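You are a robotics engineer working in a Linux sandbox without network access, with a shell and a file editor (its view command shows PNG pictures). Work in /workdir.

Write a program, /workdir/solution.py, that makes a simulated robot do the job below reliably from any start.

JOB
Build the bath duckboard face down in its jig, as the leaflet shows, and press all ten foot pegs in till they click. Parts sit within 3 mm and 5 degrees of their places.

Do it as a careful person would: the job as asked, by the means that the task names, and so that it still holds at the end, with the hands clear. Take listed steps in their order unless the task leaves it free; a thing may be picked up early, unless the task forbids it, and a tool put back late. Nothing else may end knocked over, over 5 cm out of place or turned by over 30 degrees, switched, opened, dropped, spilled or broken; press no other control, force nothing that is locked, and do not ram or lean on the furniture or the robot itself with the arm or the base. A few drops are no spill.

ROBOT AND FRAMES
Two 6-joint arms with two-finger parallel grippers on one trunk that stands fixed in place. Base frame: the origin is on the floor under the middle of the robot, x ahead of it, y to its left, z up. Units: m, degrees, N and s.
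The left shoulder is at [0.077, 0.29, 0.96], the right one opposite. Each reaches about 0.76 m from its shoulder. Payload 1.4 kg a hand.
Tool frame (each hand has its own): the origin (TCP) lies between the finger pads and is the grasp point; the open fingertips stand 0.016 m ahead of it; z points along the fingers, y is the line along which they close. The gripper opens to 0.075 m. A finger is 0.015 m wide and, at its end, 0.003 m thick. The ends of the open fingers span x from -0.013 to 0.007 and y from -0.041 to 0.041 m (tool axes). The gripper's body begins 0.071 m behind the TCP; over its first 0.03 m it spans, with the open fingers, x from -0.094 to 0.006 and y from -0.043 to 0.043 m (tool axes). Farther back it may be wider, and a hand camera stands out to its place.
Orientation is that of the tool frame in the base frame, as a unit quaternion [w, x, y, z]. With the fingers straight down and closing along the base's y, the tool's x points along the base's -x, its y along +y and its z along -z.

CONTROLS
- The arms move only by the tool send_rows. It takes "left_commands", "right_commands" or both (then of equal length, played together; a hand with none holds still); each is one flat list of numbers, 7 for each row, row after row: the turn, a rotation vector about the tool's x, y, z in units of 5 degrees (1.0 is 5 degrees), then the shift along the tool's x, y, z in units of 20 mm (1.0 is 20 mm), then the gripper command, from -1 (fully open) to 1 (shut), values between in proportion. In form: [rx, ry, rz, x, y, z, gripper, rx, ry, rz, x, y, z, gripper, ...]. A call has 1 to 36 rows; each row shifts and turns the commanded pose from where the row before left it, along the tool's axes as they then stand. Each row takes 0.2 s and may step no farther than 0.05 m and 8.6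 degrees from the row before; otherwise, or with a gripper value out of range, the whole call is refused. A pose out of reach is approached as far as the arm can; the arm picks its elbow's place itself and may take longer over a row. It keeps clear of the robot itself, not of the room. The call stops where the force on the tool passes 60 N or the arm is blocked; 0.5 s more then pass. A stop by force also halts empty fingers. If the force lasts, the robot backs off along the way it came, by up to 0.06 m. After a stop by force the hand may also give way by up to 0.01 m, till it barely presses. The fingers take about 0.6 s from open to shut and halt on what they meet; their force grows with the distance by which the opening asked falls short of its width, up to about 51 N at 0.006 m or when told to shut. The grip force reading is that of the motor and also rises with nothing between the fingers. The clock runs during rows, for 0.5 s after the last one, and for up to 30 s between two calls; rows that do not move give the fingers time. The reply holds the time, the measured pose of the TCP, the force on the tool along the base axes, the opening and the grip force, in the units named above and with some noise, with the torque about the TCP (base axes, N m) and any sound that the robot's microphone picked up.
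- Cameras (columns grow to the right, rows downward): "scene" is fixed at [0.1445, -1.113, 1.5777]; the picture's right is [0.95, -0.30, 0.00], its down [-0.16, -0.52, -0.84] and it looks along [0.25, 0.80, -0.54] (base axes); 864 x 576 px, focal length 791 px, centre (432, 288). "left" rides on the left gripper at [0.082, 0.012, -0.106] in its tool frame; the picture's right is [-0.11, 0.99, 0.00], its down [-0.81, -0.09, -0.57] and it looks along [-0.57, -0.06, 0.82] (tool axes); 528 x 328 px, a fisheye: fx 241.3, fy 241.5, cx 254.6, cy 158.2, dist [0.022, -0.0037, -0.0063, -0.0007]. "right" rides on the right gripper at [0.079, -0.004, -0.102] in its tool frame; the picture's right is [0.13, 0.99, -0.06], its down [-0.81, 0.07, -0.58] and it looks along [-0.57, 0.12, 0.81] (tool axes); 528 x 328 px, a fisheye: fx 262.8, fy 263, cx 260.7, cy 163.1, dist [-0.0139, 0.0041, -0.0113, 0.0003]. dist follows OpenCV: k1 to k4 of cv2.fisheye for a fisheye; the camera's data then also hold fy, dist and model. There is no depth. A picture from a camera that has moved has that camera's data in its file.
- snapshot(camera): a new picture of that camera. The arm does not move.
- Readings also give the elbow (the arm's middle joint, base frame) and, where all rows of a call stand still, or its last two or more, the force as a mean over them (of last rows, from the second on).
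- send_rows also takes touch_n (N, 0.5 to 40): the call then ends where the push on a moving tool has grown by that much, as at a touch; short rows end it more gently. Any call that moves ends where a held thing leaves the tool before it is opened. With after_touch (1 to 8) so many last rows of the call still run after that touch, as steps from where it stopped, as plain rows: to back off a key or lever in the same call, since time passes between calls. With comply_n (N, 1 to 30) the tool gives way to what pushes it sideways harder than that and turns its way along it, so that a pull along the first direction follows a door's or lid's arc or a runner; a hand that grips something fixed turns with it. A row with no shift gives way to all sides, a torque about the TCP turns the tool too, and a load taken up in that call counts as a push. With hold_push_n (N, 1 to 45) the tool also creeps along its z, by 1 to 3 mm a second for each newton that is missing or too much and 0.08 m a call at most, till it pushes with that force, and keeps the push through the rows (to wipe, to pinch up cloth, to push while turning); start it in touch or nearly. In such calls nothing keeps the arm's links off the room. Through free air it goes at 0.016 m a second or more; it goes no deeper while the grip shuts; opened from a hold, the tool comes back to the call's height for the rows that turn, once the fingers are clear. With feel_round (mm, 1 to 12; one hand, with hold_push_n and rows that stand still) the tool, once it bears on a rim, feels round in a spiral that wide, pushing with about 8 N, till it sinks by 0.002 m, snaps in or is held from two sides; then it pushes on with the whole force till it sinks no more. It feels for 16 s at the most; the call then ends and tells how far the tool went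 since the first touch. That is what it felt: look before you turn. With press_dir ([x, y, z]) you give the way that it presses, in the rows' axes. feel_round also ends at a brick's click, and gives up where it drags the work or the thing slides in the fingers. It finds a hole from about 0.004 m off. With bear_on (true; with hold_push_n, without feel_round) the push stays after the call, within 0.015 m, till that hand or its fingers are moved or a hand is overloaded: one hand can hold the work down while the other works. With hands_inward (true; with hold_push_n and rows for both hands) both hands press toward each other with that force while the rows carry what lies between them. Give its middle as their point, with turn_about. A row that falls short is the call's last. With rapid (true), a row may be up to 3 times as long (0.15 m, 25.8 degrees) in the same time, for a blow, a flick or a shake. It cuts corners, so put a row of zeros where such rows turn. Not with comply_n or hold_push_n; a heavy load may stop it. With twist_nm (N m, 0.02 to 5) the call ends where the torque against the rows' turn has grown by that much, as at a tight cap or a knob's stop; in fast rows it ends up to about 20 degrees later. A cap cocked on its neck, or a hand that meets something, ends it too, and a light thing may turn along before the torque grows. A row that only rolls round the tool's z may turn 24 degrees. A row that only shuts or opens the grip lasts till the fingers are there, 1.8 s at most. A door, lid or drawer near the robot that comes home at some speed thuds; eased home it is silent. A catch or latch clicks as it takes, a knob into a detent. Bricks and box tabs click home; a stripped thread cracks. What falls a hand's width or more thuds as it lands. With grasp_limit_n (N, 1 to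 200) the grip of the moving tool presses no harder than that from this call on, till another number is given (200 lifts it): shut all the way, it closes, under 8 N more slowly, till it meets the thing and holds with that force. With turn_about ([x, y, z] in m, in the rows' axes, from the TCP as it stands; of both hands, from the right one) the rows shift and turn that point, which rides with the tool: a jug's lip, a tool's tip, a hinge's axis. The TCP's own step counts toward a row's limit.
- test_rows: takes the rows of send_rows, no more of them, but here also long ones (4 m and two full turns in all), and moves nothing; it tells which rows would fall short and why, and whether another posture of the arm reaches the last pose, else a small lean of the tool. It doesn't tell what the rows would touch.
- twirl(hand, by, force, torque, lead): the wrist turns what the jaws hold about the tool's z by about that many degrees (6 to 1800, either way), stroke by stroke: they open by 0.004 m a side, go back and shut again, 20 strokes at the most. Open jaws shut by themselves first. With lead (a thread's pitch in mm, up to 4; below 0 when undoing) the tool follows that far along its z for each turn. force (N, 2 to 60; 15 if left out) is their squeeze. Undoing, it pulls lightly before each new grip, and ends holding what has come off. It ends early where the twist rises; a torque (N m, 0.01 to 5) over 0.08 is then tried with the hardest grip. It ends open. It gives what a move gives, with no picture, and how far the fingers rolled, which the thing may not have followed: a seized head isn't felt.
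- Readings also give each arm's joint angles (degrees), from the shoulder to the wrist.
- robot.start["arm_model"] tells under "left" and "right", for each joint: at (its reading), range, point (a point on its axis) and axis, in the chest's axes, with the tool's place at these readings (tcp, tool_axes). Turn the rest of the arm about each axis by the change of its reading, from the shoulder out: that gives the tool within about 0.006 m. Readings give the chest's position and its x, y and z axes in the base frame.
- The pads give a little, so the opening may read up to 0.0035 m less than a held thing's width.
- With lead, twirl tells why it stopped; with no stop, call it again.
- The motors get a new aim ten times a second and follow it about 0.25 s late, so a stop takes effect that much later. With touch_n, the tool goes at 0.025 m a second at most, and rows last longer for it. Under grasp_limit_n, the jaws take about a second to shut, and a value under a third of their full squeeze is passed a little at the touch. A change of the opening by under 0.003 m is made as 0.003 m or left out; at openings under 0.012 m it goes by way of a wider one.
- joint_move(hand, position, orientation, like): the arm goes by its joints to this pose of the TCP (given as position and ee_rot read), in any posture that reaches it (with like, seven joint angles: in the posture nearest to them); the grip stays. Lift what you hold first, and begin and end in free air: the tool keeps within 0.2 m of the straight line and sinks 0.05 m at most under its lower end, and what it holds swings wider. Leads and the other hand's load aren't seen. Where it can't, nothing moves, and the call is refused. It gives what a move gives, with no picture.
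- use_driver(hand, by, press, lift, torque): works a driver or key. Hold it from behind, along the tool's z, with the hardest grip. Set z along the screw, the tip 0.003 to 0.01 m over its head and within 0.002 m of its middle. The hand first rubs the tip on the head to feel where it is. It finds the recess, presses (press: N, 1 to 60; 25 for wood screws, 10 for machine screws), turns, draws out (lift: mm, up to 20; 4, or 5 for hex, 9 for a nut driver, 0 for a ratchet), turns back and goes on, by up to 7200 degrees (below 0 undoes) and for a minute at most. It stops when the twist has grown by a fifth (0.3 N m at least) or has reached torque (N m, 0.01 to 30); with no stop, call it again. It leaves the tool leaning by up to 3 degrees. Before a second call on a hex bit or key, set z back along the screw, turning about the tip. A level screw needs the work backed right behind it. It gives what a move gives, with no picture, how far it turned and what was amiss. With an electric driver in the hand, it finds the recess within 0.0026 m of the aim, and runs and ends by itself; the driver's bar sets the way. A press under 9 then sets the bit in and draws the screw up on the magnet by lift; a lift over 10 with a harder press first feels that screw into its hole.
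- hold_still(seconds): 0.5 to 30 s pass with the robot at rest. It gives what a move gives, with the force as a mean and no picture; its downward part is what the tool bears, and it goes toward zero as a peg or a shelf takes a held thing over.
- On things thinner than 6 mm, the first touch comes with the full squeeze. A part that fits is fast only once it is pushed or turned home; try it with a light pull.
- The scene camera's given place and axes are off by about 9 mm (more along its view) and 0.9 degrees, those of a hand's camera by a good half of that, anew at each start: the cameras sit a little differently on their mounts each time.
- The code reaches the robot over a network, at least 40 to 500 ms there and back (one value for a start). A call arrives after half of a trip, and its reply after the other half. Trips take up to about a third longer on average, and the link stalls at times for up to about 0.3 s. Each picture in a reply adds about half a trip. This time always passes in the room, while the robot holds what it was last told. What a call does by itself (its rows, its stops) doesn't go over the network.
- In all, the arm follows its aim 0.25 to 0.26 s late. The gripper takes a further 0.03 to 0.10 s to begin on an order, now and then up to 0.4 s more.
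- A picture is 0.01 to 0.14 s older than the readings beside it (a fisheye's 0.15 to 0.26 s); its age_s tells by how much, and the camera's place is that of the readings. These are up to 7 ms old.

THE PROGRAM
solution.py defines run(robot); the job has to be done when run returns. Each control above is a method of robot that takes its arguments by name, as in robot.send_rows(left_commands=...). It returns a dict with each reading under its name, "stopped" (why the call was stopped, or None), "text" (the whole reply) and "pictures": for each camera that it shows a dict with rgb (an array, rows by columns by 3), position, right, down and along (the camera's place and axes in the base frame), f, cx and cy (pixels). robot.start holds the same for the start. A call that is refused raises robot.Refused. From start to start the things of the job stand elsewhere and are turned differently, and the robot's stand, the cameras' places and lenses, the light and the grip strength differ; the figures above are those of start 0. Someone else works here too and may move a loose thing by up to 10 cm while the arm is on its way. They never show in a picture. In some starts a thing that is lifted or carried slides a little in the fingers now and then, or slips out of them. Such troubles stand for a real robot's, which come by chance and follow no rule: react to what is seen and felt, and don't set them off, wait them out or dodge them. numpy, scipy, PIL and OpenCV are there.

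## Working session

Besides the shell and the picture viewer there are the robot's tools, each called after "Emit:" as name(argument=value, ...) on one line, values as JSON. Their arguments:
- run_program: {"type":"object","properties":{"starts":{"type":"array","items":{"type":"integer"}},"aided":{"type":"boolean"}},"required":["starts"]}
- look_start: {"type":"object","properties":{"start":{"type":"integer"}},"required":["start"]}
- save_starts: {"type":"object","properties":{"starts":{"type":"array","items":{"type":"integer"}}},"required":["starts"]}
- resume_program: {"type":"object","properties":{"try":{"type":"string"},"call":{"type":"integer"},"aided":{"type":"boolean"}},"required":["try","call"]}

Start 0 reads:
clock: 0.0
left_position: [0.3153, 0.1175, 0.9696]
left_ee_rot: [0.006, 0.0, 1.0, -0.004]
left_force: [-0.8, -0.2, 0.2]
left_moment: [0.0, -0.01, 0.01]
left_grip_width: 0.075
left_gripper_force: 0.0
left_joint angles: [31.3, 16.4, 0.0, 88.1, 74.7, 89.9, 31.4]
left_elbow: [0.1409, 0.251, 1.213]
right_position: [0.2411, -0.4866, 0.9668]
right_ee_rot: [-0.003, 0.001, 1.0, -0.006]
right_force: [0.2, 0.2, 1.1]
right_moment: [0.0, 0.02, -0.01]
right_grip_width: 0.075
right_gripper_force: 0.0
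right_joint angles: [-39.2, 4.4, 0.0, 103.1, 72.3, 90.8, -39.1]
right_elbow: [0.0909, -0.3251, 1.223]
chest position: [0.0001, 0.0002, 0.9601]
chest axes: [[1.0, -0.0003, 0.0], [0.0003, 1.0, 0.0], [0.0, 0.0, 1.0]]
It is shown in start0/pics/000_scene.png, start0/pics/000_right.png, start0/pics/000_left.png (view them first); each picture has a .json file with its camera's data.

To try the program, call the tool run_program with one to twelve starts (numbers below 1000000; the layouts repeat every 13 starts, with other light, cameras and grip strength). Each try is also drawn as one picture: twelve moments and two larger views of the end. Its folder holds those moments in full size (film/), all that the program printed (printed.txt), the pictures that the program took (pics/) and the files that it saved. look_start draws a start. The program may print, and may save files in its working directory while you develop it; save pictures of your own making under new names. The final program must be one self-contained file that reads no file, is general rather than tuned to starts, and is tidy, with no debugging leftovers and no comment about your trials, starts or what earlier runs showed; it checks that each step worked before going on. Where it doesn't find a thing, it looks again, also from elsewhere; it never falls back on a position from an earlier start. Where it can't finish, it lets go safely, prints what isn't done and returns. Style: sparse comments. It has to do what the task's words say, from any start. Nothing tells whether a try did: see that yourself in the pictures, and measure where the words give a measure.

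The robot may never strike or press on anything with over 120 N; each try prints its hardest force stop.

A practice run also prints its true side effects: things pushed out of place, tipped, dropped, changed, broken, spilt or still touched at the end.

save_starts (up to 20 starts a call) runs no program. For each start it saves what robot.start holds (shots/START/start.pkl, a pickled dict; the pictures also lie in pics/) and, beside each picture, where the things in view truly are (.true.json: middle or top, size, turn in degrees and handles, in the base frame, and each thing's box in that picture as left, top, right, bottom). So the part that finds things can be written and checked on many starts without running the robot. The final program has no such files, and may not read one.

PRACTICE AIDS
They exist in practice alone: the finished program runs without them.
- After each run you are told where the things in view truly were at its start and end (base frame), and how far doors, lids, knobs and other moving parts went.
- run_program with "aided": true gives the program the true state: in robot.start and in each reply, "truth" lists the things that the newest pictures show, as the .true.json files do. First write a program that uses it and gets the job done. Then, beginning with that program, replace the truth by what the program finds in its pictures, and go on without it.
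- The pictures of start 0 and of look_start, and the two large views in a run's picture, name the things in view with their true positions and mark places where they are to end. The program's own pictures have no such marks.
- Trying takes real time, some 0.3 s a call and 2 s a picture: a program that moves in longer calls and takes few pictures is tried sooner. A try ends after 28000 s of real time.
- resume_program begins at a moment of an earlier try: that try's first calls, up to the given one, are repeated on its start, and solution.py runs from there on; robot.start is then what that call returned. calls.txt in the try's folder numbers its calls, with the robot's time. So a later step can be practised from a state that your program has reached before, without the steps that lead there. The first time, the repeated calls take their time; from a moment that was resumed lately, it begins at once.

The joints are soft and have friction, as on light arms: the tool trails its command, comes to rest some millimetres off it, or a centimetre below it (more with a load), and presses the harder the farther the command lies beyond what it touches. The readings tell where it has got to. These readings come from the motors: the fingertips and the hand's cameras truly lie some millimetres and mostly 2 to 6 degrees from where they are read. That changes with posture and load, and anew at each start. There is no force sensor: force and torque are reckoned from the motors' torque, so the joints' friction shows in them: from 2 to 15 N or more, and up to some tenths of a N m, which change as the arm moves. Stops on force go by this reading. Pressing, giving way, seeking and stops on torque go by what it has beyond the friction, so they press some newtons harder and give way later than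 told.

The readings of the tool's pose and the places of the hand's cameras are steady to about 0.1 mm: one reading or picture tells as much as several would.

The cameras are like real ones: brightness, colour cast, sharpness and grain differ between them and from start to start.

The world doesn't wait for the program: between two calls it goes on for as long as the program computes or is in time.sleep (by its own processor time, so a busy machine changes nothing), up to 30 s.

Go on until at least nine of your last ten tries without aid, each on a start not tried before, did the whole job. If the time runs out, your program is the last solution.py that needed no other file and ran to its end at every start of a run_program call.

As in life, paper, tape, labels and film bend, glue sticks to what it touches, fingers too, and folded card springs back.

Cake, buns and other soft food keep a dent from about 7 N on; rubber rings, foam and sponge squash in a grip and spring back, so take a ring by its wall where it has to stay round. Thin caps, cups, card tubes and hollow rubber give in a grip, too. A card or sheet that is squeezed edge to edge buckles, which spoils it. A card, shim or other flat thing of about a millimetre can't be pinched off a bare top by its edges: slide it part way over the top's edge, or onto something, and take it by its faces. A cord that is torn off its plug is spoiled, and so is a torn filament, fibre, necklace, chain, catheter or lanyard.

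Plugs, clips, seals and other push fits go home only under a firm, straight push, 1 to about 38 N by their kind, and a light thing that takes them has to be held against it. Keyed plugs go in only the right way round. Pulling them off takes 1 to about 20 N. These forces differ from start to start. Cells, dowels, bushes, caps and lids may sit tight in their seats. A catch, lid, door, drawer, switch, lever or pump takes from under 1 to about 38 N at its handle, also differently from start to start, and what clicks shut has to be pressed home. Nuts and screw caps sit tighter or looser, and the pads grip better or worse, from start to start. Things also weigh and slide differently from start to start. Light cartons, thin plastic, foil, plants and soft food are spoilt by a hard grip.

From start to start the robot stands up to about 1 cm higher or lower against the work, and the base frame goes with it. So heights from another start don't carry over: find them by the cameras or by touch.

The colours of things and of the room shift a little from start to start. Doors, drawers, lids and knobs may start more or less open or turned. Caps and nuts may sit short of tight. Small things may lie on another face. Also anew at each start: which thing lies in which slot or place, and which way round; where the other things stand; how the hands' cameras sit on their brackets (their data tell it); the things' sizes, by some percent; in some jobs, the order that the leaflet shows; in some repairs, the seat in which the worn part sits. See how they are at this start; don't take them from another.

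```bash
cd /workdir; ls -laR . | head -50; cat start0/pics/*.json
```

```text
.:
total 16
drwxr-xr-x  4 agent agent 4096 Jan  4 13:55 .
drwxr-xr-x 22 root  root  4096 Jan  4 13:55 ..
drwxr-xr-x  2 agent agent 4096 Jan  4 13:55 pics
drwxr-xr-x  3 agent agent 4096 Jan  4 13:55 start0

./pics:
total 8
drwxr-xr-x 2 agent agent 4096 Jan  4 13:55 .
drwxr-xr-x 4 agent agent 4096 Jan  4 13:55 ..

./start0:
total 12
drwxr-xr-x 3 agent agent 4096 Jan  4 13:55 .
drwxr-xr-x 4 agent agent 4096 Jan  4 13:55 ..
drwxr-xr-x 2 agent agent 4096 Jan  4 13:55 pics

./start0/pics:
total 1300
drwxr-xr-x 2 agent agent   4096 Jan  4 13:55 .
drwxr-xr-x 3 agent agent   4096 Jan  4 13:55 ..
-rw-r--r-- 1 agent agent    277 Jan  1  1970 000_left.json
-rw-r--r-- 1 agent agent 282051 Jan  1  1970 000_left.png
-rw-r--r-- 1 agent agent    274 Jan  1  1970 000_right.json
-rw-r--r-- 1 agent agent 235674 Jan  1  1970 000_right.png
-rw-r--r-- 1 agent agent    197 Jan  1  1970 000_scene.json
-rw-r--r-- 1 agent agent 789567 Jan  1  1970 000_scene.png
{"position": [0.2319, 0.1311, 1.0737], "right": [0.1057, 0.9943, -0.0073], "down": [0.8073, -0.0816, 0.5844], "along": [0.5805, -0.0677, -0.8114], "f": 241.3, "cx": 254.6, "cy": 158.2, "fy": 241.5, "dist": [0.022, -0.0037, -0.0063, -0.0007], "model": "fisheye", "age_s": 0.216}{"position": [0.1627, -0.4882, 1.0696], "right": [-0.1252, 0.9909, 0.0489], "down": [0.8178, 0.0751, 0.5707], "along": [0.5617, 0.1114, -0.8198], "f": 262.8, "cx": 260.7, "cy": 163.1, "fy": 263.0, "dist": [-0.0139, 0.0041, -0.0113, 0.0003], "model": "fisheye", "age_s": 0.2}{"position": [0.1445, -1.113, 1.5777], "right": [0.9536, -0.3009, 0.0], "down": [-0.1627, -0.5156, -0.8412], "along": [0.2531, 0.8022, -0.5407], "f": 791.3, "cx": 432.0, "cy": 288.0, "age_s": 0.09}
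```

View /workdir/start0/pics/000_scene.png

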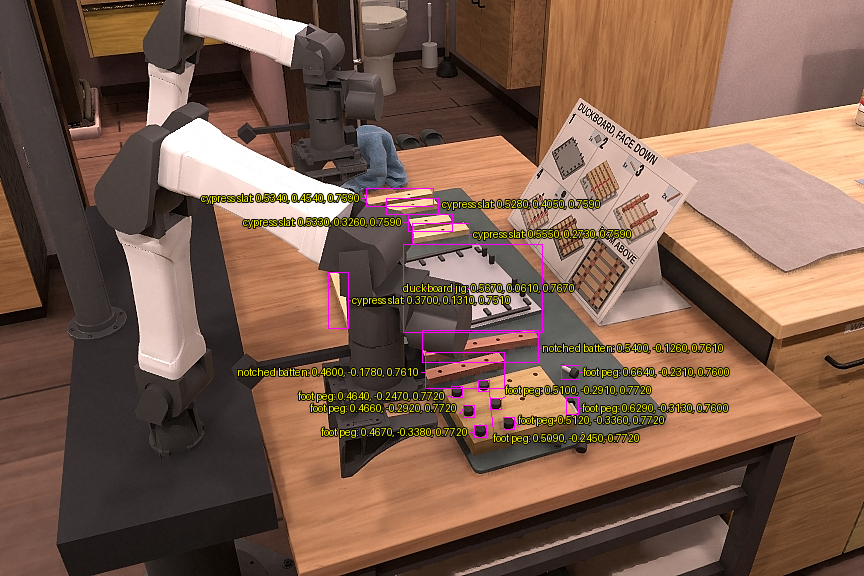

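View /workdir/start0/pics/000_right.png

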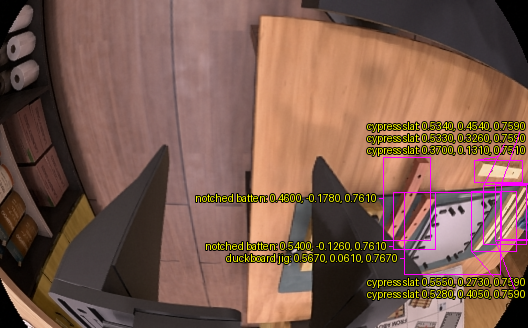

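View /workdir/start0/pics/000_left.png

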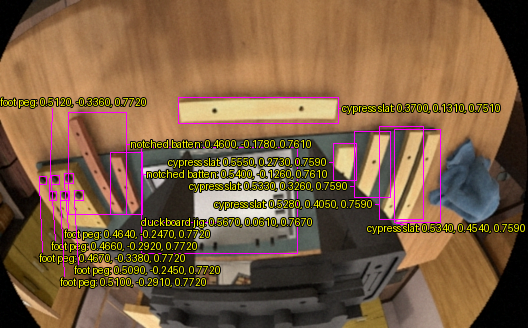

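Emit:
save_starts(starts=[0,1,2,3,4,5,6,7,8,9,10,11,12,13,14,15,16,17,18,19])

```text
shots/0: start.pkl, pics/000_scene.true.json, pics/000_right.true.json, pics/000_left.true.json
shots/1: start.pkl, pics/000_scene.true.json, pics/000_right.true.json, pics/000_left.true.json
shots/2: start.pkl, pics/000_scene.true.json, pics/000_right.true.json, pics/000_left.true.json
shots/3: start.pkl, pics/000_scene.true.json, pics/000_right.true.json, pics/000_left.true.json
shots/4: start.pkl, pics/000_scene.true.json, pics/000_right.true.json, pics/000_left.true.json
shots/5: start.pkl, pics/000_scene.true.json, pics/000_right.true.json, pics/000_left.true.json
shots/6: start.pkl, pics/000_scene.true.json, pics/000_right.true.json, pics/000_left.true.json
shots/7: start.pkl, pics/000_scene.true.json, pics/000_right.true.json, pics/000_left.true.json
shots/8: start.pkl, pics/000_scene.true.json, pics/000_right.true.json, pics/000_left.true.json
shots/9: start.pkl, pics/000_scene.true.json, pics/000_right.true.json, pics/000_left.true.json
shots/10: start.pkl, pics/000_scene.true.json, pics/000_right.true.json, pics/000_left.true.json
shots/11: start.pkl, pics/000_scene.true.json, pics/000_right.true.json, pics/000_left.true.json
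shots/12: start.pkl, pics/000_scene.true.json, pics/000_right.true.json, pics/000_left.true.json
shots/13: start.pkl, pics/000_scene.true.json, pics/000_right.true.json, pics/000_left.true.json
shots/14: start.pkl, pics/000_scene.true.json, pics/000_right.true.json, pics/000_left.true.json
shots/15: start.pkl, pics/000_scene.true.json, pics/000_right.true.json, pics/000_left.true.json
shots/16: start.pkl, pics/000_scene.true.json, pics/000_right.true.json, pics/000_left.true.json
shots/17: start.pkl, pics/000_scene.true.json, pics/000_right.true.json, pics/000_left.true.json
shots/18: start.pkl, pics/000_scene.true.json, pics/000_right.true.json, pics/000_left.true.json
shots/19: start.pkl, pics/000_scene.true.json, pics/000_right.true.json, pics/000_left.true.json
```

```bash
cd /workdir; ls -R shots | head -40; cat shots/0/pics/*scene.true.json; nproc; free -g; python3 -V; pip list 2>/dev/null
```

```text
shots:
0
1
10
11
12
13
14
15
16
17
18
19
2
3
4
5
6
7
8
9

shots/0:
pics
start.pkl

shots/0/pics:
000_left.json
000_left.png
000_left.true.json
000_right.json
000_right.png
000_right.true.json
000_scene.json
000_scene.png
000_scene.true.json

shots/1:
pics
start.pkl
{"time_s": 0.0, "things": [{"name": "duckboard jig", "centre": [0.567, 0.061, 0.767], "size": [0.262, 0.233, 0.03], "yaw": -85.0, "tilt": 0, "foot_top_z": [0.752, 0.782], "box": [403, 244, 542, 332]}, {"name": "cypress slat", "centre": [0.37, 0.131, 0.751], "size": [0.233, 0.031, 0.014], "yaw": -92.0, "tilt": 0, "foot_top_z": [0.744, 0.758], "box": [328, 272, 348, 328]}, {"name": "cypress slat", "centre": [0.555, 0.273, 0.759], "size": [0.233, 0.031, 0.014], "yaw": 180.0, "tilt": 0, "foot_top_z": [0.752, 0.766], "box": [412, 223, 469, 244]}, {"name": "cypress slat", "centre": [0.533, 0.326, 0.759], "size":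 [0.233, 0.031, 0.014], "yaw": 177.0, "tilt": 0, "foot_top_z": [0.752, 0.766], "box": [408, 214, 452, 231]}, {"name": "cypress slat", "centre": [0.528, 0.405, 0.759], "size": [0.233, 0.031, 0.014], "yaw": -180.0, "tilt": 0, "foot_top_z": [0.752, 0.766], "box": [386, 198, 438, 214]}, {"name": "cypress slat", "centre": [0.534, 0.454, 0.759], "size": [0.233, 0.031, 0.014], "yaw": -178.0, "tilt": 0, "foot_top_z": [0.752, 0.766], "box": [366, 188, 433, 206]}, {"name": "notched batten", "centre": [0.54, -0.126, 0.761], "size": [0.023, 0.218, 0.017], "yaw": 86.0, "tilt": 0, "foot_top_z": [0.752, 0.77], "box": [422, 330, 538, 362]}, {"name": "notched batten", "centre": [0.46, -0.178, 0.761], "size": [0.023, 0.218, 0.017], "yaw": -88.0, "tilt": 0, "foot_top_z": [0.752, 0.77], "box": [425, 352, 504, 388]}, {"name": "foot peg", "centre": [0.464, -0.247, 0.772], "size": [0.017, 0.017, 0.031], "yaw": -90.0, "tilt": 0, "foot_top_z": [0.756, 0.787], "box": [451, 386, 462, 397]}, {"name": "foot peg", "centre": [0.466, -0.292, 0.772], "size": [0.017, 0.017, 0.031], "yaw": 45.0, "tilt": 0, "foot_top_z": [0.756, 0.787], "box": [463, 405, 474, 417]}, {"name": "foot peg", "centre": [0.467, -0.338, 0.772], "size": [0.017, 0.017, 0.031], "yaw": -88.0, "tilt": 0, "foot_top_z": [0.756, 0.787], "box": [474, 425, 486, 437]}, {"name": "foot peg", "centre": [0.509, -0.245, 0.772], "size": [0.017, 0.017, 0.031], "yaw": 10.0, "tilt": 0, "foot_top_z": [0.756, 0.787], "box": [478, 380, 489, 391]}, {"name": "foot peg", "centre": [0.51, -0.291, 0.772], "size": [0.017, 0.017, 0.031], "yaw": -132.0, "tilt": 0, "foot_top_z": [0.756, 0.787], "box": [490, 398, 501, 409]}, {"name": "foot peg", "centre": [0.512, -0.336, 0.772], "size": [0.017, 0.017, 0.031], "yaw": 178.0, "tilt": 0, "foot_top_z": [0.756, 0.787],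 "box": [503, 417, 514, 429]}, {"name": "foot peg", "centre": [0.664, -0.231, 0.76], "size": [0.017, 0.017, 0.031], "yaw": 121.0, "tilt": 90, "foot_top_z": [0.752, 0.769], "box": [561, 365, 579, 379]}, {"name": "foot peg", "centre": [0.629, -0.313, 0.76], "size": [0.017, 0.017, 0.031], "yaw": -98.0, "tilt": 90, "foot_top_z": [0.752, 0.769], "box": [566, 397, 578, 414]}]}2
               total        used        free      shared  buff/cache   available
Mem:               3           0           3           0           0           3
Swap:              0           0           0
Python 3.13.15
```

View /workdir/shots/0/pics/000_scene.png

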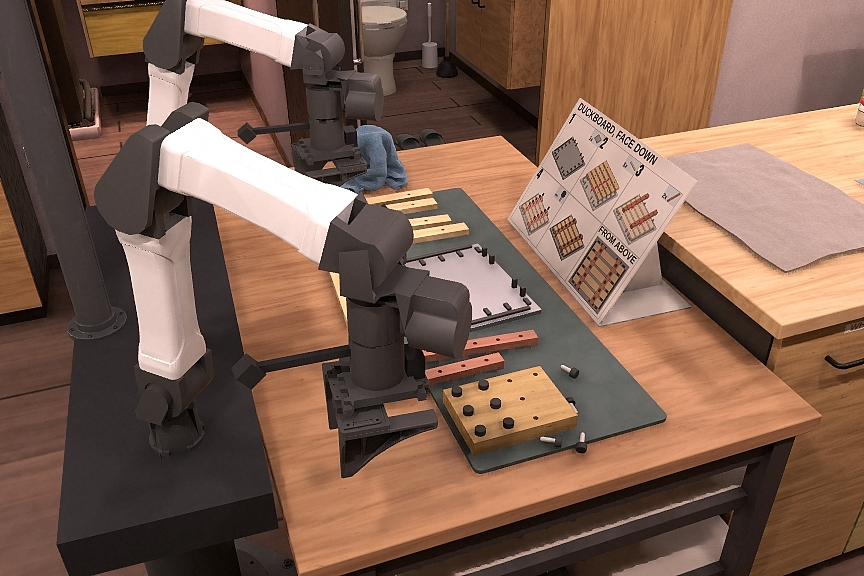

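```bash
cd /workdir; mkdir -p v; cat > mont.py <<'E'
import sys,cv2,numpy as np
def mont(files,out,cols,scale=1.0):
    ims=[cv2.imread(f) if isinstance(f,str) else f for f in files]
    ims=[cv2.resize(i,None,fx=scale,fy=scale,interpolation=cv2.INTER_CUBIC if scale>1 else cv2.INTER_AREA) for i in ims]
    h=max(i.shape[0] for i in ims); w=max(i.shape[1] for i in ims)
    rows=(len(ims)+cols-1)//cols
    M=np.zeros((rows*h,cols*w,3),np.uint8)
    for k,i in enumerate(ims):
        M[k//cols*h:k//cols*h+i.shape[0],k%cols*w:k%cols*w+i.shape[1]]=i
    cv2.imwrite(out,M)
if __name__=='__main__':
    mont(sys.argv[4:],sys.argv[1],int(sys.argv[2]),float(sys.argv[3]))
E
python3 mont.py v/a.png 2 1 shots/{1,6,7,9}/pics/000_scene.png; python3 mont.py v/b.png 2 1 shots/{2,5,10,13}/pics/000_scene.png
```

```text
(no output)
```

View /workdir/v/a.png

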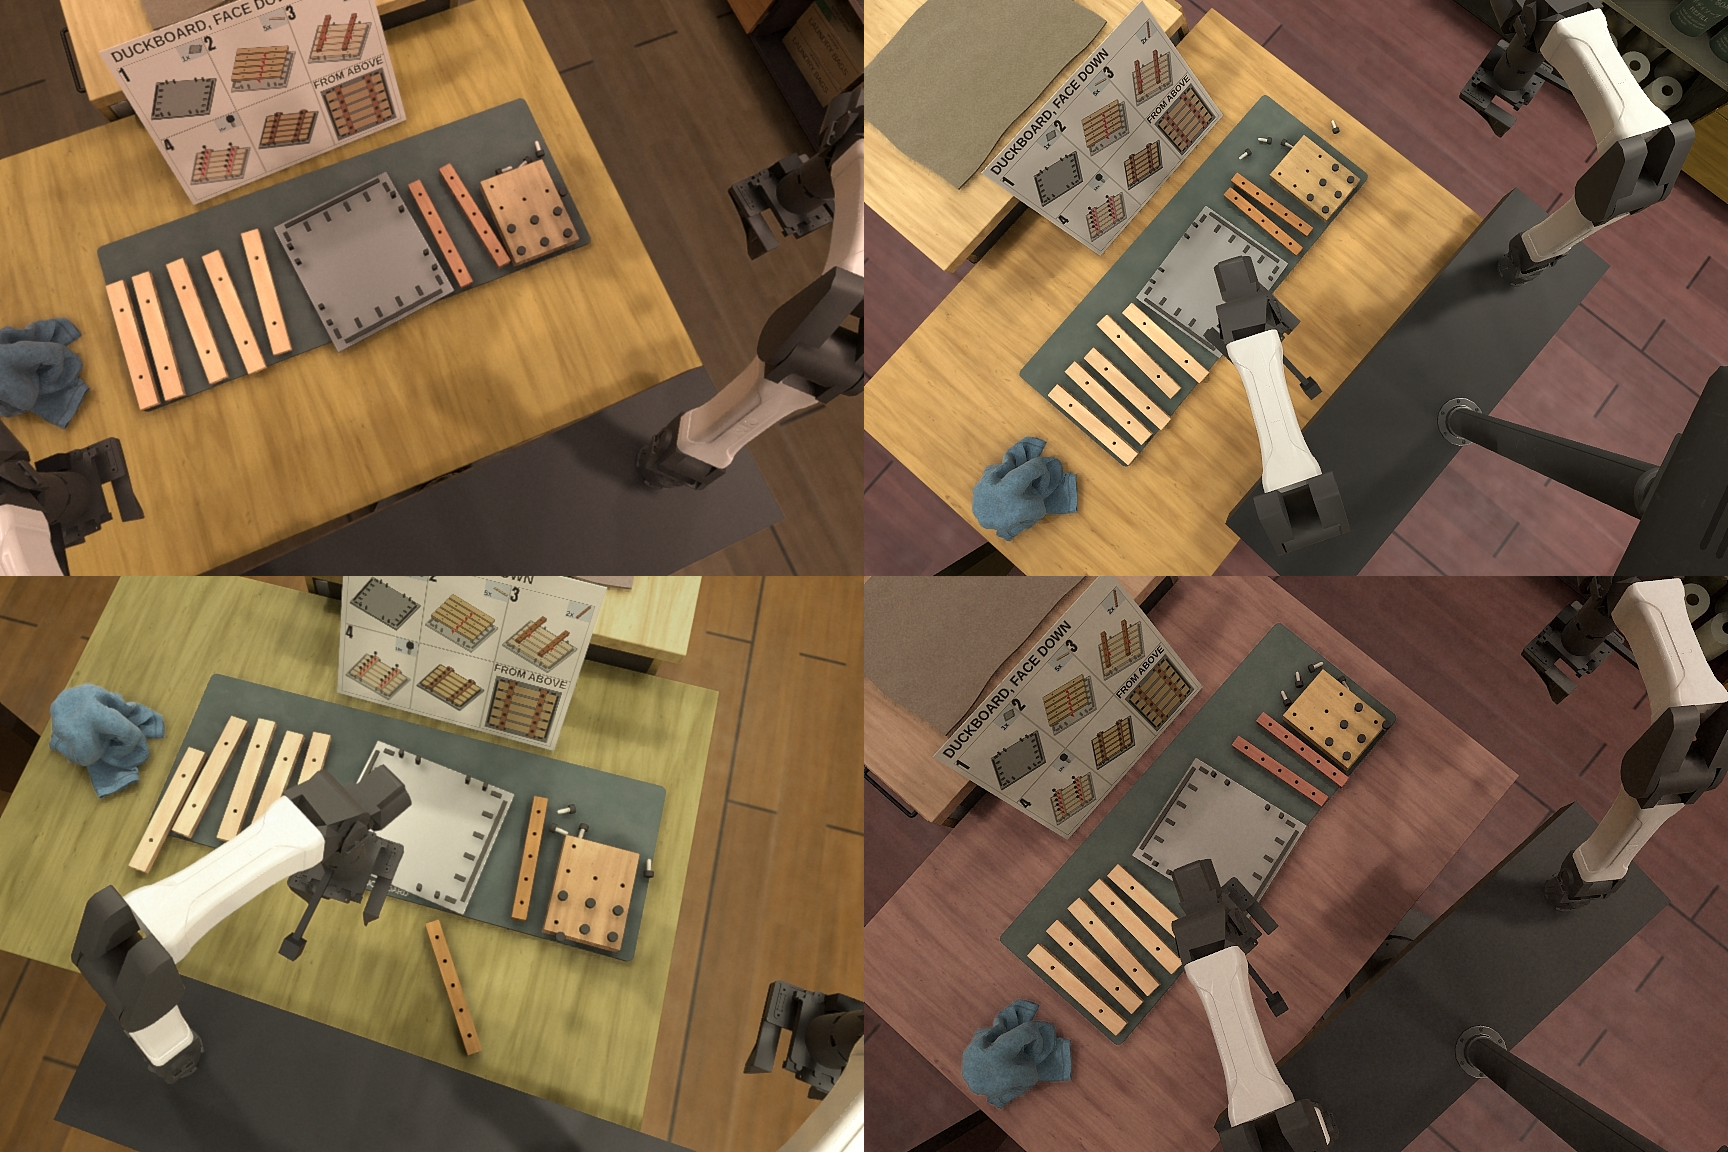

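View /workdir/v/b.png

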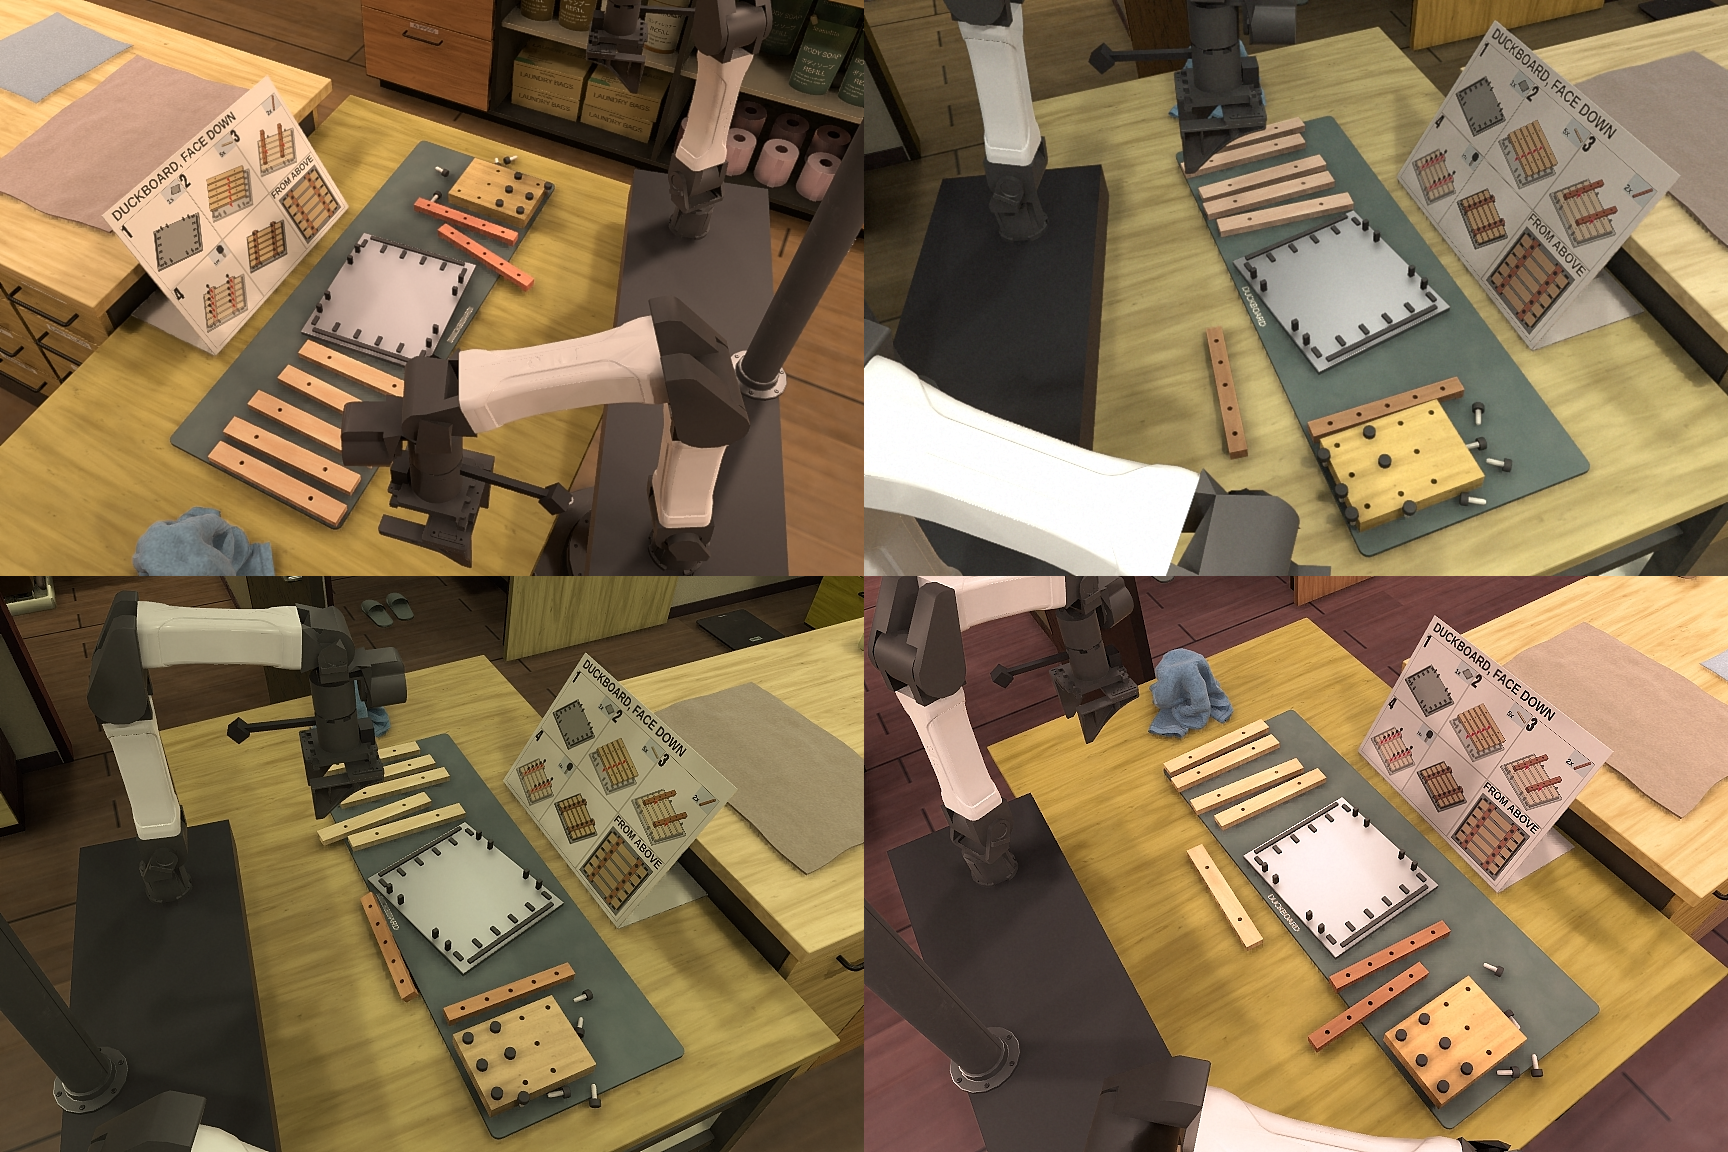

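```bash
cd /workdir; cat > crop.py <<'E'
import sys,cv2
f,x0,y0,x1,y1,s,out=sys.argv[1],*map(int,sys.argv[2:6]),float(sys.argv[6]),sys.argv[7]
i=cv2.imread(f)[y0:y1,x0:x1]
cv2.imwrite(out,cv2.resize(i,None,fx=s,fy=s,interpolation=cv2.INTER_CUBIC))
E
python3 crop.py shots/5/pics/000_scene.png 520 10 830 350 3 v/a1.png; python3 crop.py shots/5/pics/000_scene.png 330 190 680 560 3 v/a2.png; python3 mont.py v/a.png 2 1 v/a1.png v/a2.png;  python3 mont.py v/b.png 2 1 shots/{3,4,8,12}/pics/000_scene.png
```

```text
(no output)
```

View /workdir/v/a.png

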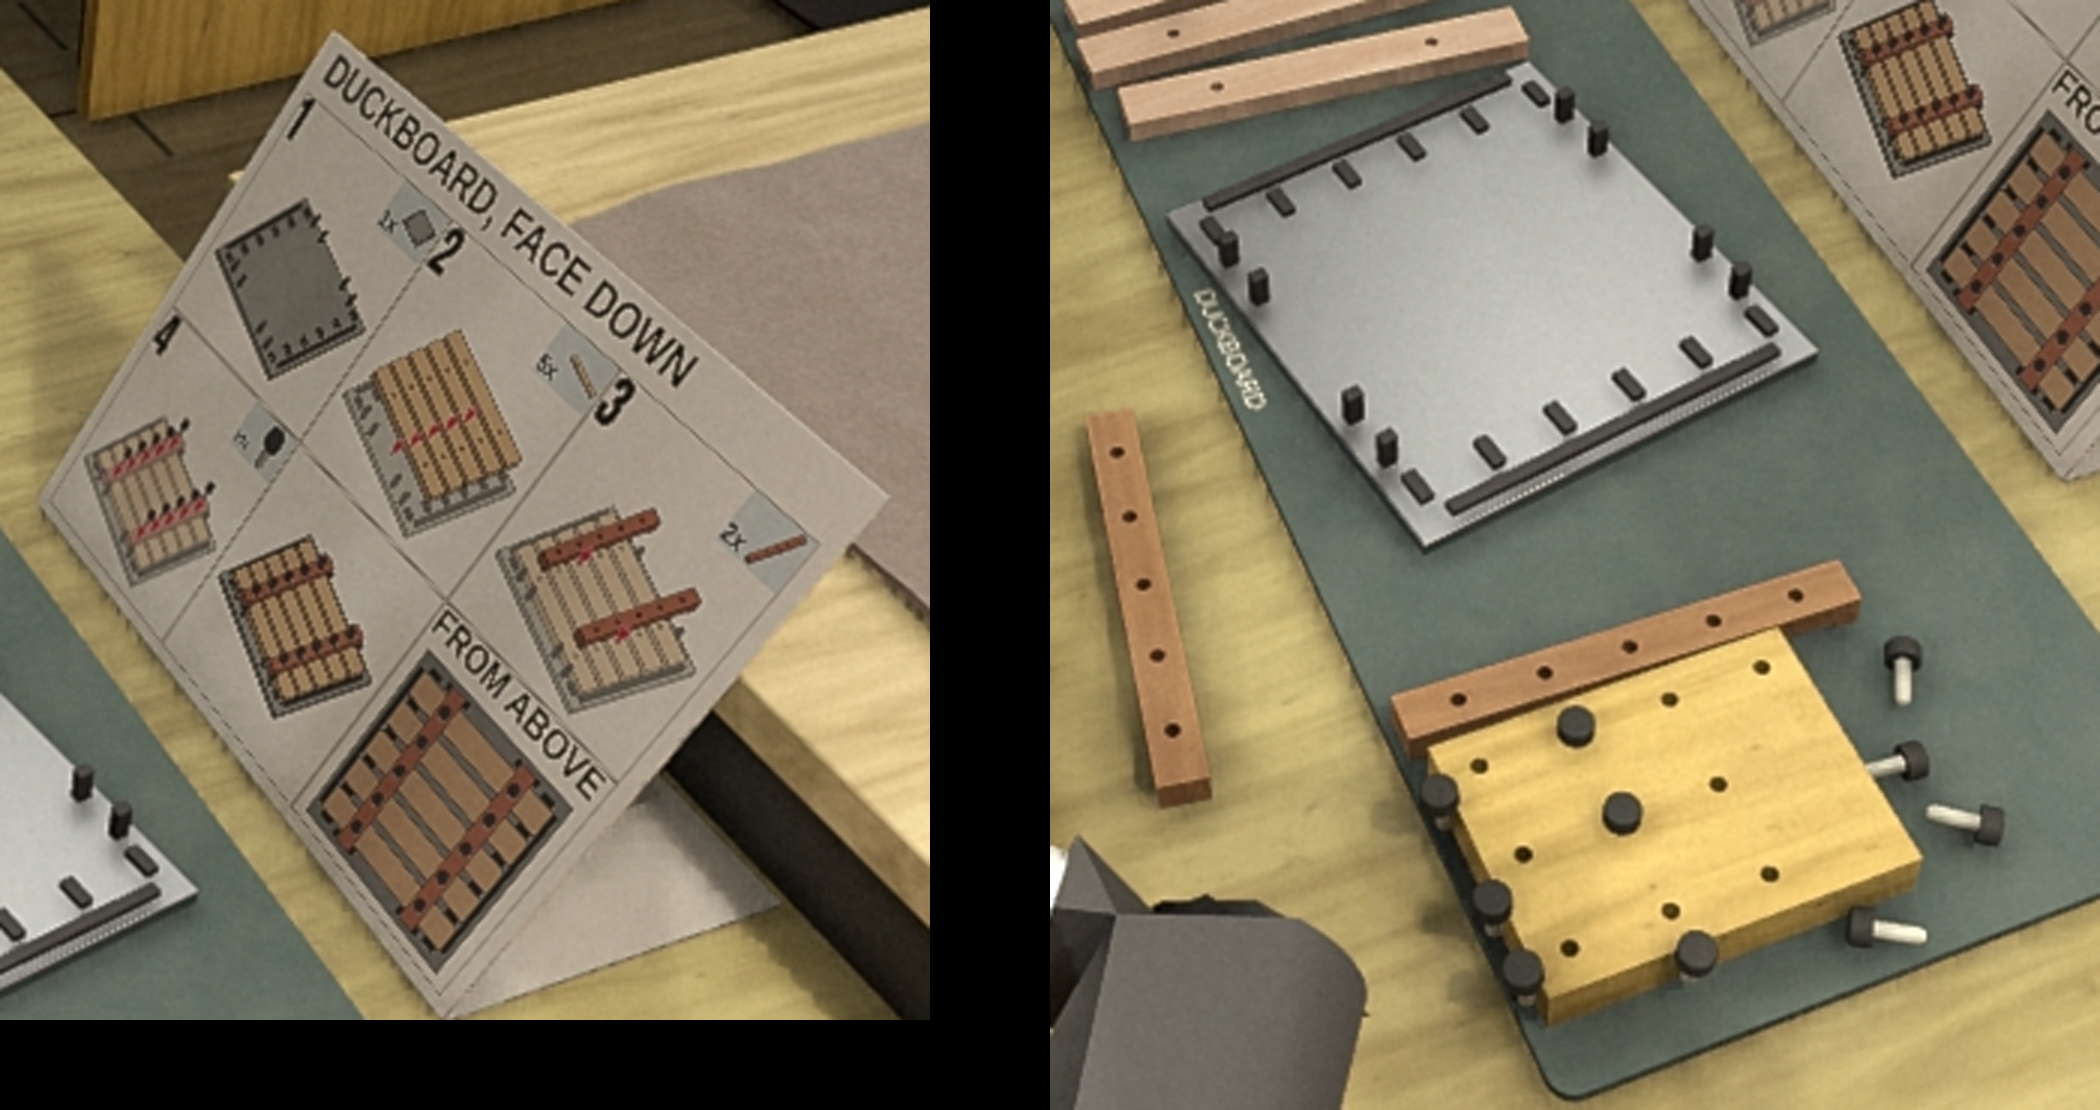

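View /workdir/v/b.png

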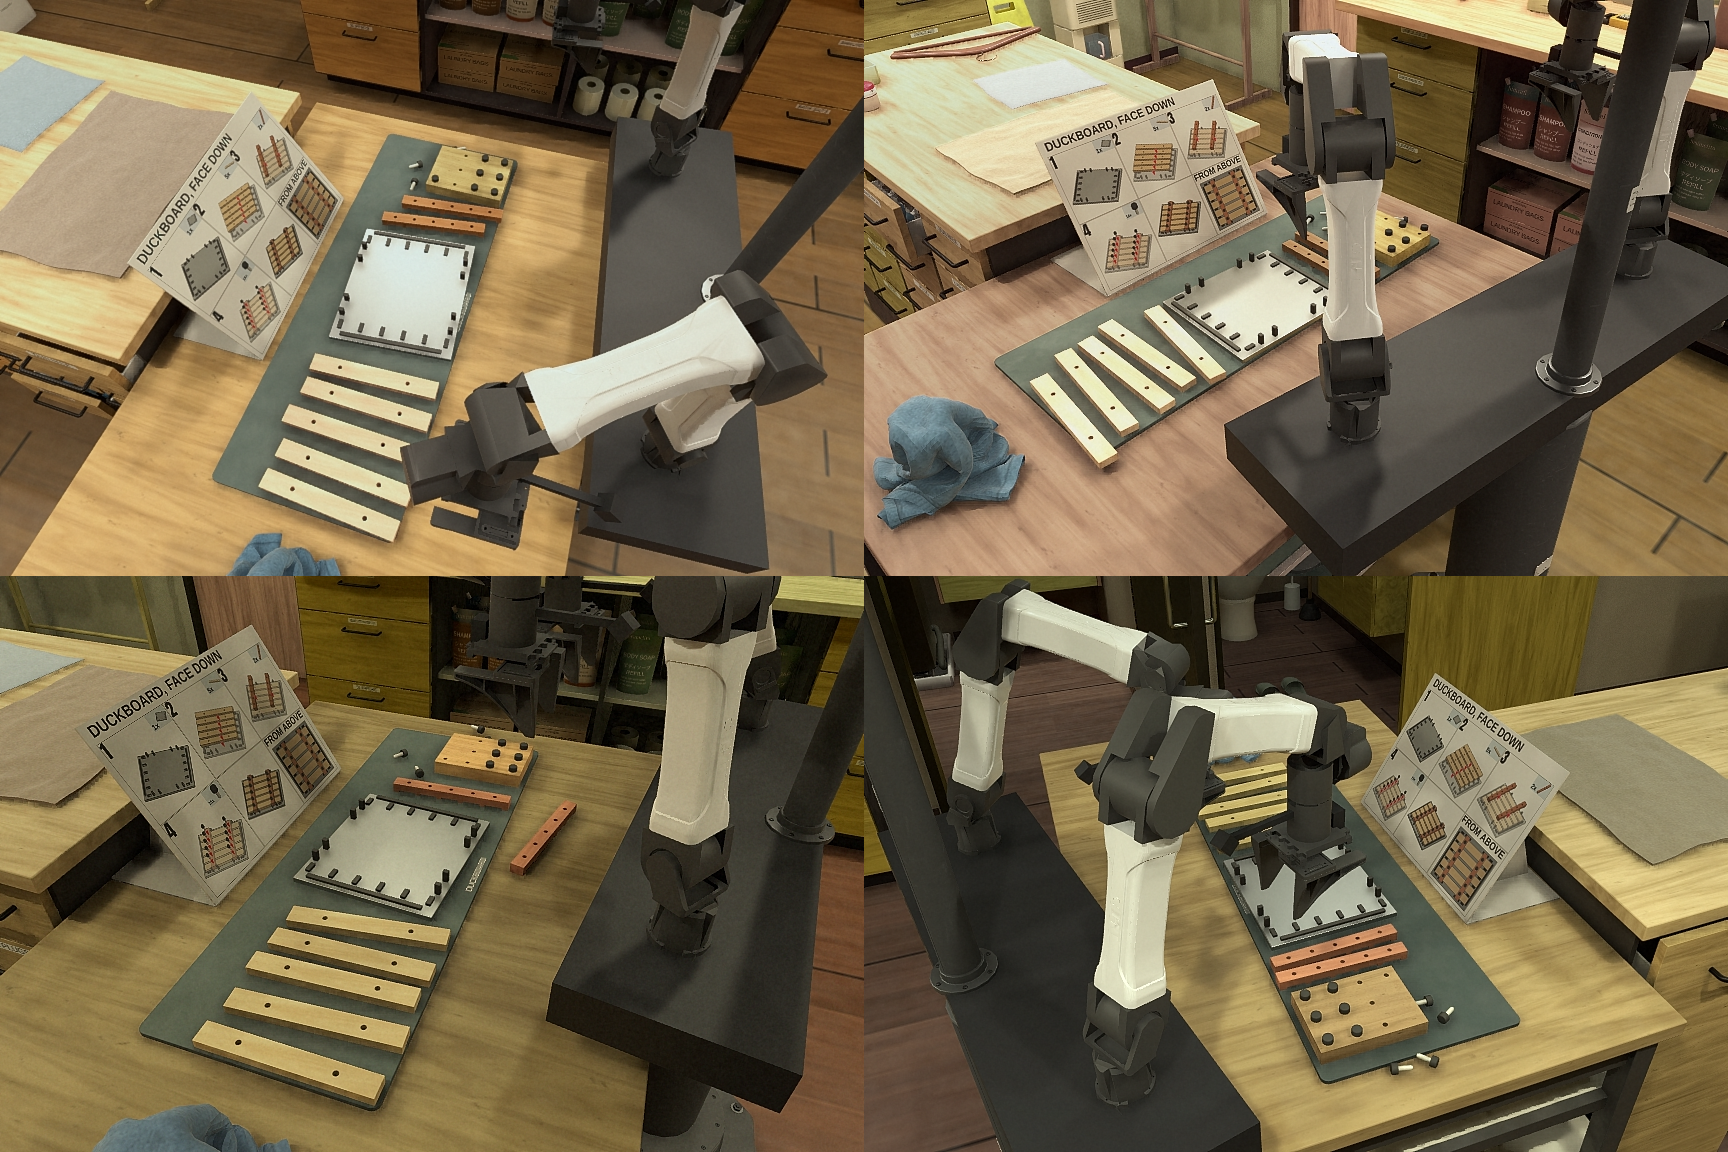

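```bash
cd /workdir; cat > solution.py <<'E'
import numpy as np, time, os, sys
def run(robot):
    print(os.getcwd(), sys.path[:3], os.cpu_count(), [a for a in dir(robot) if a[0]!='_'])
    def show(r,tag):
        print(tag, r['clock'], r['left_position'], r['left_ee_rot'], r['left_force'], r['left_joint angles'], r['left_grip_width'], r['stopped'], list(r['pictures']), round(time.time()-t0,1))
    t0=time.time()
    show(robot.start,'start')
    for i in range(3):
        r=robot.send_rows(left_commands=[0,0,0,0,0,0,-1]*2); show(r,'zero')
    print(r['text'])
    r=robot.send_rows(left_commands=[0,0,0,-1,0,0,-1]*5); show(r,'x+100')
    for i in range(2):
        r=robot.send_rows(left_commands=[0,0,0,0,0,0,-1]*2); show(r,'zero')
    r=robot.send_rows(left_commands=[0,0,0,0,0,1,-1]*3); show(r,'z-60')
    for i in range(8):
        r=robot.send_rows(left_commands=[0,0,0,0,0.05,0,-1]); show(r,'y+1')
    for i in range(10):
        r=robot.send_rows(left_commands=[0,0,0,0,-0.05,0,-1]); show(r,'y-1')
    for i in range(10):
        r=robot.send_rows(left_commands=[0,0,0,0,0,-0.1,-1]); show(r,'z+2')
    for i in range(10):
        r=robot.send_rows(left_commands=[0,0,0,0.05,0,0,-1]); show(r,'x-1')
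    r=robot.snapshot(camera='left'); print(r.keys()); print(r['text']); print({k:v for k,v in r['pictures']['left'].items() if k!='rgb'})
    print(r.get('truth'))
    r=robot.test_rows(left_commands=[0,0,0,-15,0,0,-1]); print(r)
    r=robot.hold_still(seconds=10); show(r,'hold')
    r=robot.snapshot(camera='scene'); print(time.time()-t0)
E
```

```text
(no output)
```

Emit:
run_program(starts=[5], aided=true)

```text
start 5: the program ran to its end; ended at 47 s after 49 calls; force stops 0; side effects: none; picture: runs/002_start5/film.png
truly, at the start (base frame, m): duckboard jig middle [0.504, 0.227, 0.757], turned -66.0 degrees; cypress slat middle [0.444, 0.397, 0.749], turned -171.0 degrees; cypress slat middle [0.423, 0.451, 0.749], turned -166.0 degrees; cypress slat middle [0.416, 0.497, 0.749], turned 16.0 degrees; cypress slat middle [0.389, 0.568, 0.749], turned -165.0 degrees; cypress slat middle [0.395, 0.618, 0.749], turned -164.0 degrees; notched batten middle [0.324, 0.06, 0.744], turned -174.0 degrees; notched batten middle [0.531, -0.008, 0.751], turned 102.0 degrees; foot peg middle [0.439, -0.076, 0.761], turned -31.0 degrees; foot peg middle [0.452, -0.127, 0.761], turned -54.0 degrees; foot peg middle [0.459, -0.158, 0.761], turned -19.0 degrees; foot peg middle [0.498, -0.052, 0.762], turned 39.0 degrees; foot peg middle [0.509, -0.095, 0.762], turned -16.0 degrees; foot peg middle [0.525, -0.158, 0.761], turned 144.0 degrees; foot peg middle [0.646, -0.032, 0.751], turned -106.0 degrees; foot peg middle [0.651, -0.105, 0.751], turned 157.0 degrees
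truly, at the end (base frame, m): duckboard jig middle [0.504, 0.227, 0.757], turned -66.0 degrees; cypress slat middle [0.444, 0.397, 0.749], turned -171.0 degrees; cypress slat middle [0.423, 0.451, 0.749], turned -166.0 degrees; cypress slat middle [0.416, 0.497, 0.749], turned 16.0 degrees; cypress slat middle [0.389, 0.568, 0.749], turned -165.0 degrees; cypress slat middle [0.395, 0.618, 0.749], turned -164.0 degrees; notched batten middle [0.324, 0.06, 0.744], turned -174.0 degrees; notched batten middle [0.531, -0.008, 0.751], turned 102.0 degrees; foot peg middle [0.439, -0.076, 0.761], turned -31.0 degrees; foot peg middle [0.452, -0.127, 0.761], turned -54.0 degrees; foot peg middle [0.459, -0.158, 0.761], turned -19.0 degrees; foot peg middle [0.498, -0.052, 0.762], turned 39.0 degrees; foot peg middle [0.509, -0.095, 0.762], turned -16.0 degrees; foot peg middle [0.525, -0.158, 0.761], turned 144.0 degrees; foot peg middle [0.646, -0.032, 0.751], turned -106.0 degrees; foot peg middle [0.651, -0.105, 0.751], turned 157.0 degrees
last pose from here)', 'truth': [{'name': 'duckboard jig', 'centre': [0.504, 0.227, 0.757], 'size': [0.254, 0.226, 0.029], 'yaw': -66.0, 'tilt': 0, 'foot_top_z': [0.743, 0.772]}, {'name': 'cypress slat', 'centre': [0.444, 0.397, 0.749], 'size': [0.226, 0.03, 0.013], 'yaw': -171.0, 'tilt': 0, 'foot_top_z': [0.743, 0.756]}, {'name': 'cypress slat', 'centre': [0.423, 0.451, 0.749], 'size': [0.226, 0.03, 0.013], 'yaw': -166.0, 'tilt': 0, 'foot_top_z': [0.743, 0.756]}, {'name': 'cypress slat', 'centre': [0.416, 0.497, 0.749], 'size': [0.226, 0.03, 0.013], 'yaw': 16.0, 'tilt': 0, 'foot_top_z': [0.743, 0.756]}, {'name': 'cypress slat', 'centre': [0.389, 0.568, 0.749], 'size': [0.226, 0.03, 0.013], 'yaw': -165.0, 'tilt': 0, 'foot_top_z': [0.743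, 0.756]}, {'name': 'cypress slat', 'centre': [0.395, 0.618, 0.749], 'size': [0.226, 0.03, 0.013], 'yaw': -164.0, 'tilt': 0, 'foot_top_z': [0.743, 0.756]}, {'name': 'notched batten', 'centre': [0.324, 0.06, 0.744], 'size': [0.023, 0.211, 0.017], 'yaw': -174.0, 'tilt': 0, 'foot_top_z': [0.735, 0.752]}, {'name': 'notched batten', 'centre': [0.531, -0.008, 0.751], 'size': [0.023, 0.211, 0.017], 'yaw': 102.0, 'tilt': 0, 'foot_top_z': [0.743, 0.76]}, {'name': 'foot peg', 'centre': [0.439, -0.076, 0.761], 'size': [0.016, 0.016, 0.03], 'yaw': -31.0, 'tilt': 5, 'foot_top_z': [0.745, 0.777]}, {'name': 'foot peg', 'centre': [0.452, -0.127, 0.761], 'size': [0.016, 0.016, 0.03], 'yaw': -54.0, 'tilt': 4, 'foot_top_z': [0.746, 0.777]}, {'name': 'foot peg', 'centre': [0.459, -0.158, 0.761], 'size': [0.016, 0.016, 0.03], 'yaw': -19.0, 'tilt': 6, 'foot_top_z': [0.745, 0.777]}, {'name': 'foot peg', 'centre': [0.498, -0.052, 0.762], 'size': [0.016, 0.016, 0.03], 'yaw': 39.0, 'tilt': 0, 'foot_top_z': [0.747, 0.777]}, {'name': 'foot peg', 'centre': [0.509, -0.095, 0.762], 'size': [0.016, 0.016, 0.03], 'yaw': -16.0, 'tilt': 0, 'foot_top_z': [0.747, 0.777]}, {'name': 'foot peg', 'centre': [0.525, -0.158, 0.761], 'size': [0.016, 0.016, 0.03], 'yaw': 144.0, 'tilt': 6, 'foot_top_z': [0.745, 0.777]}, {'name': 'foot peg', 'centre': [0.646, -0.032, 0.751], 'size': [0.016, 0.016, 0.03], 'yaw': -106.0, 'tilt': 90, 'foot_top_z': [0.743, 0.759]}, {'name': 'foot peg', 'centre': [0.651, -0.105, 0.751], 'size': [0.016, 0.016, 0.03], 'yaw': 157.0, 'tilt': 90, 'foot_top_z': [0.743, 0.759]}], 'pictures': {}}
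hold 46.8 [0.3936, 0.2407, 0.9666] [0.003, 0.002, 1.0, -0.008] [5.9, 0.0, 1.2] [8.6, 24.2, 0.0, 78.1, 77.3, 89.2, 8.4] 0.075 None [] 24.9
25.592754125595093
```

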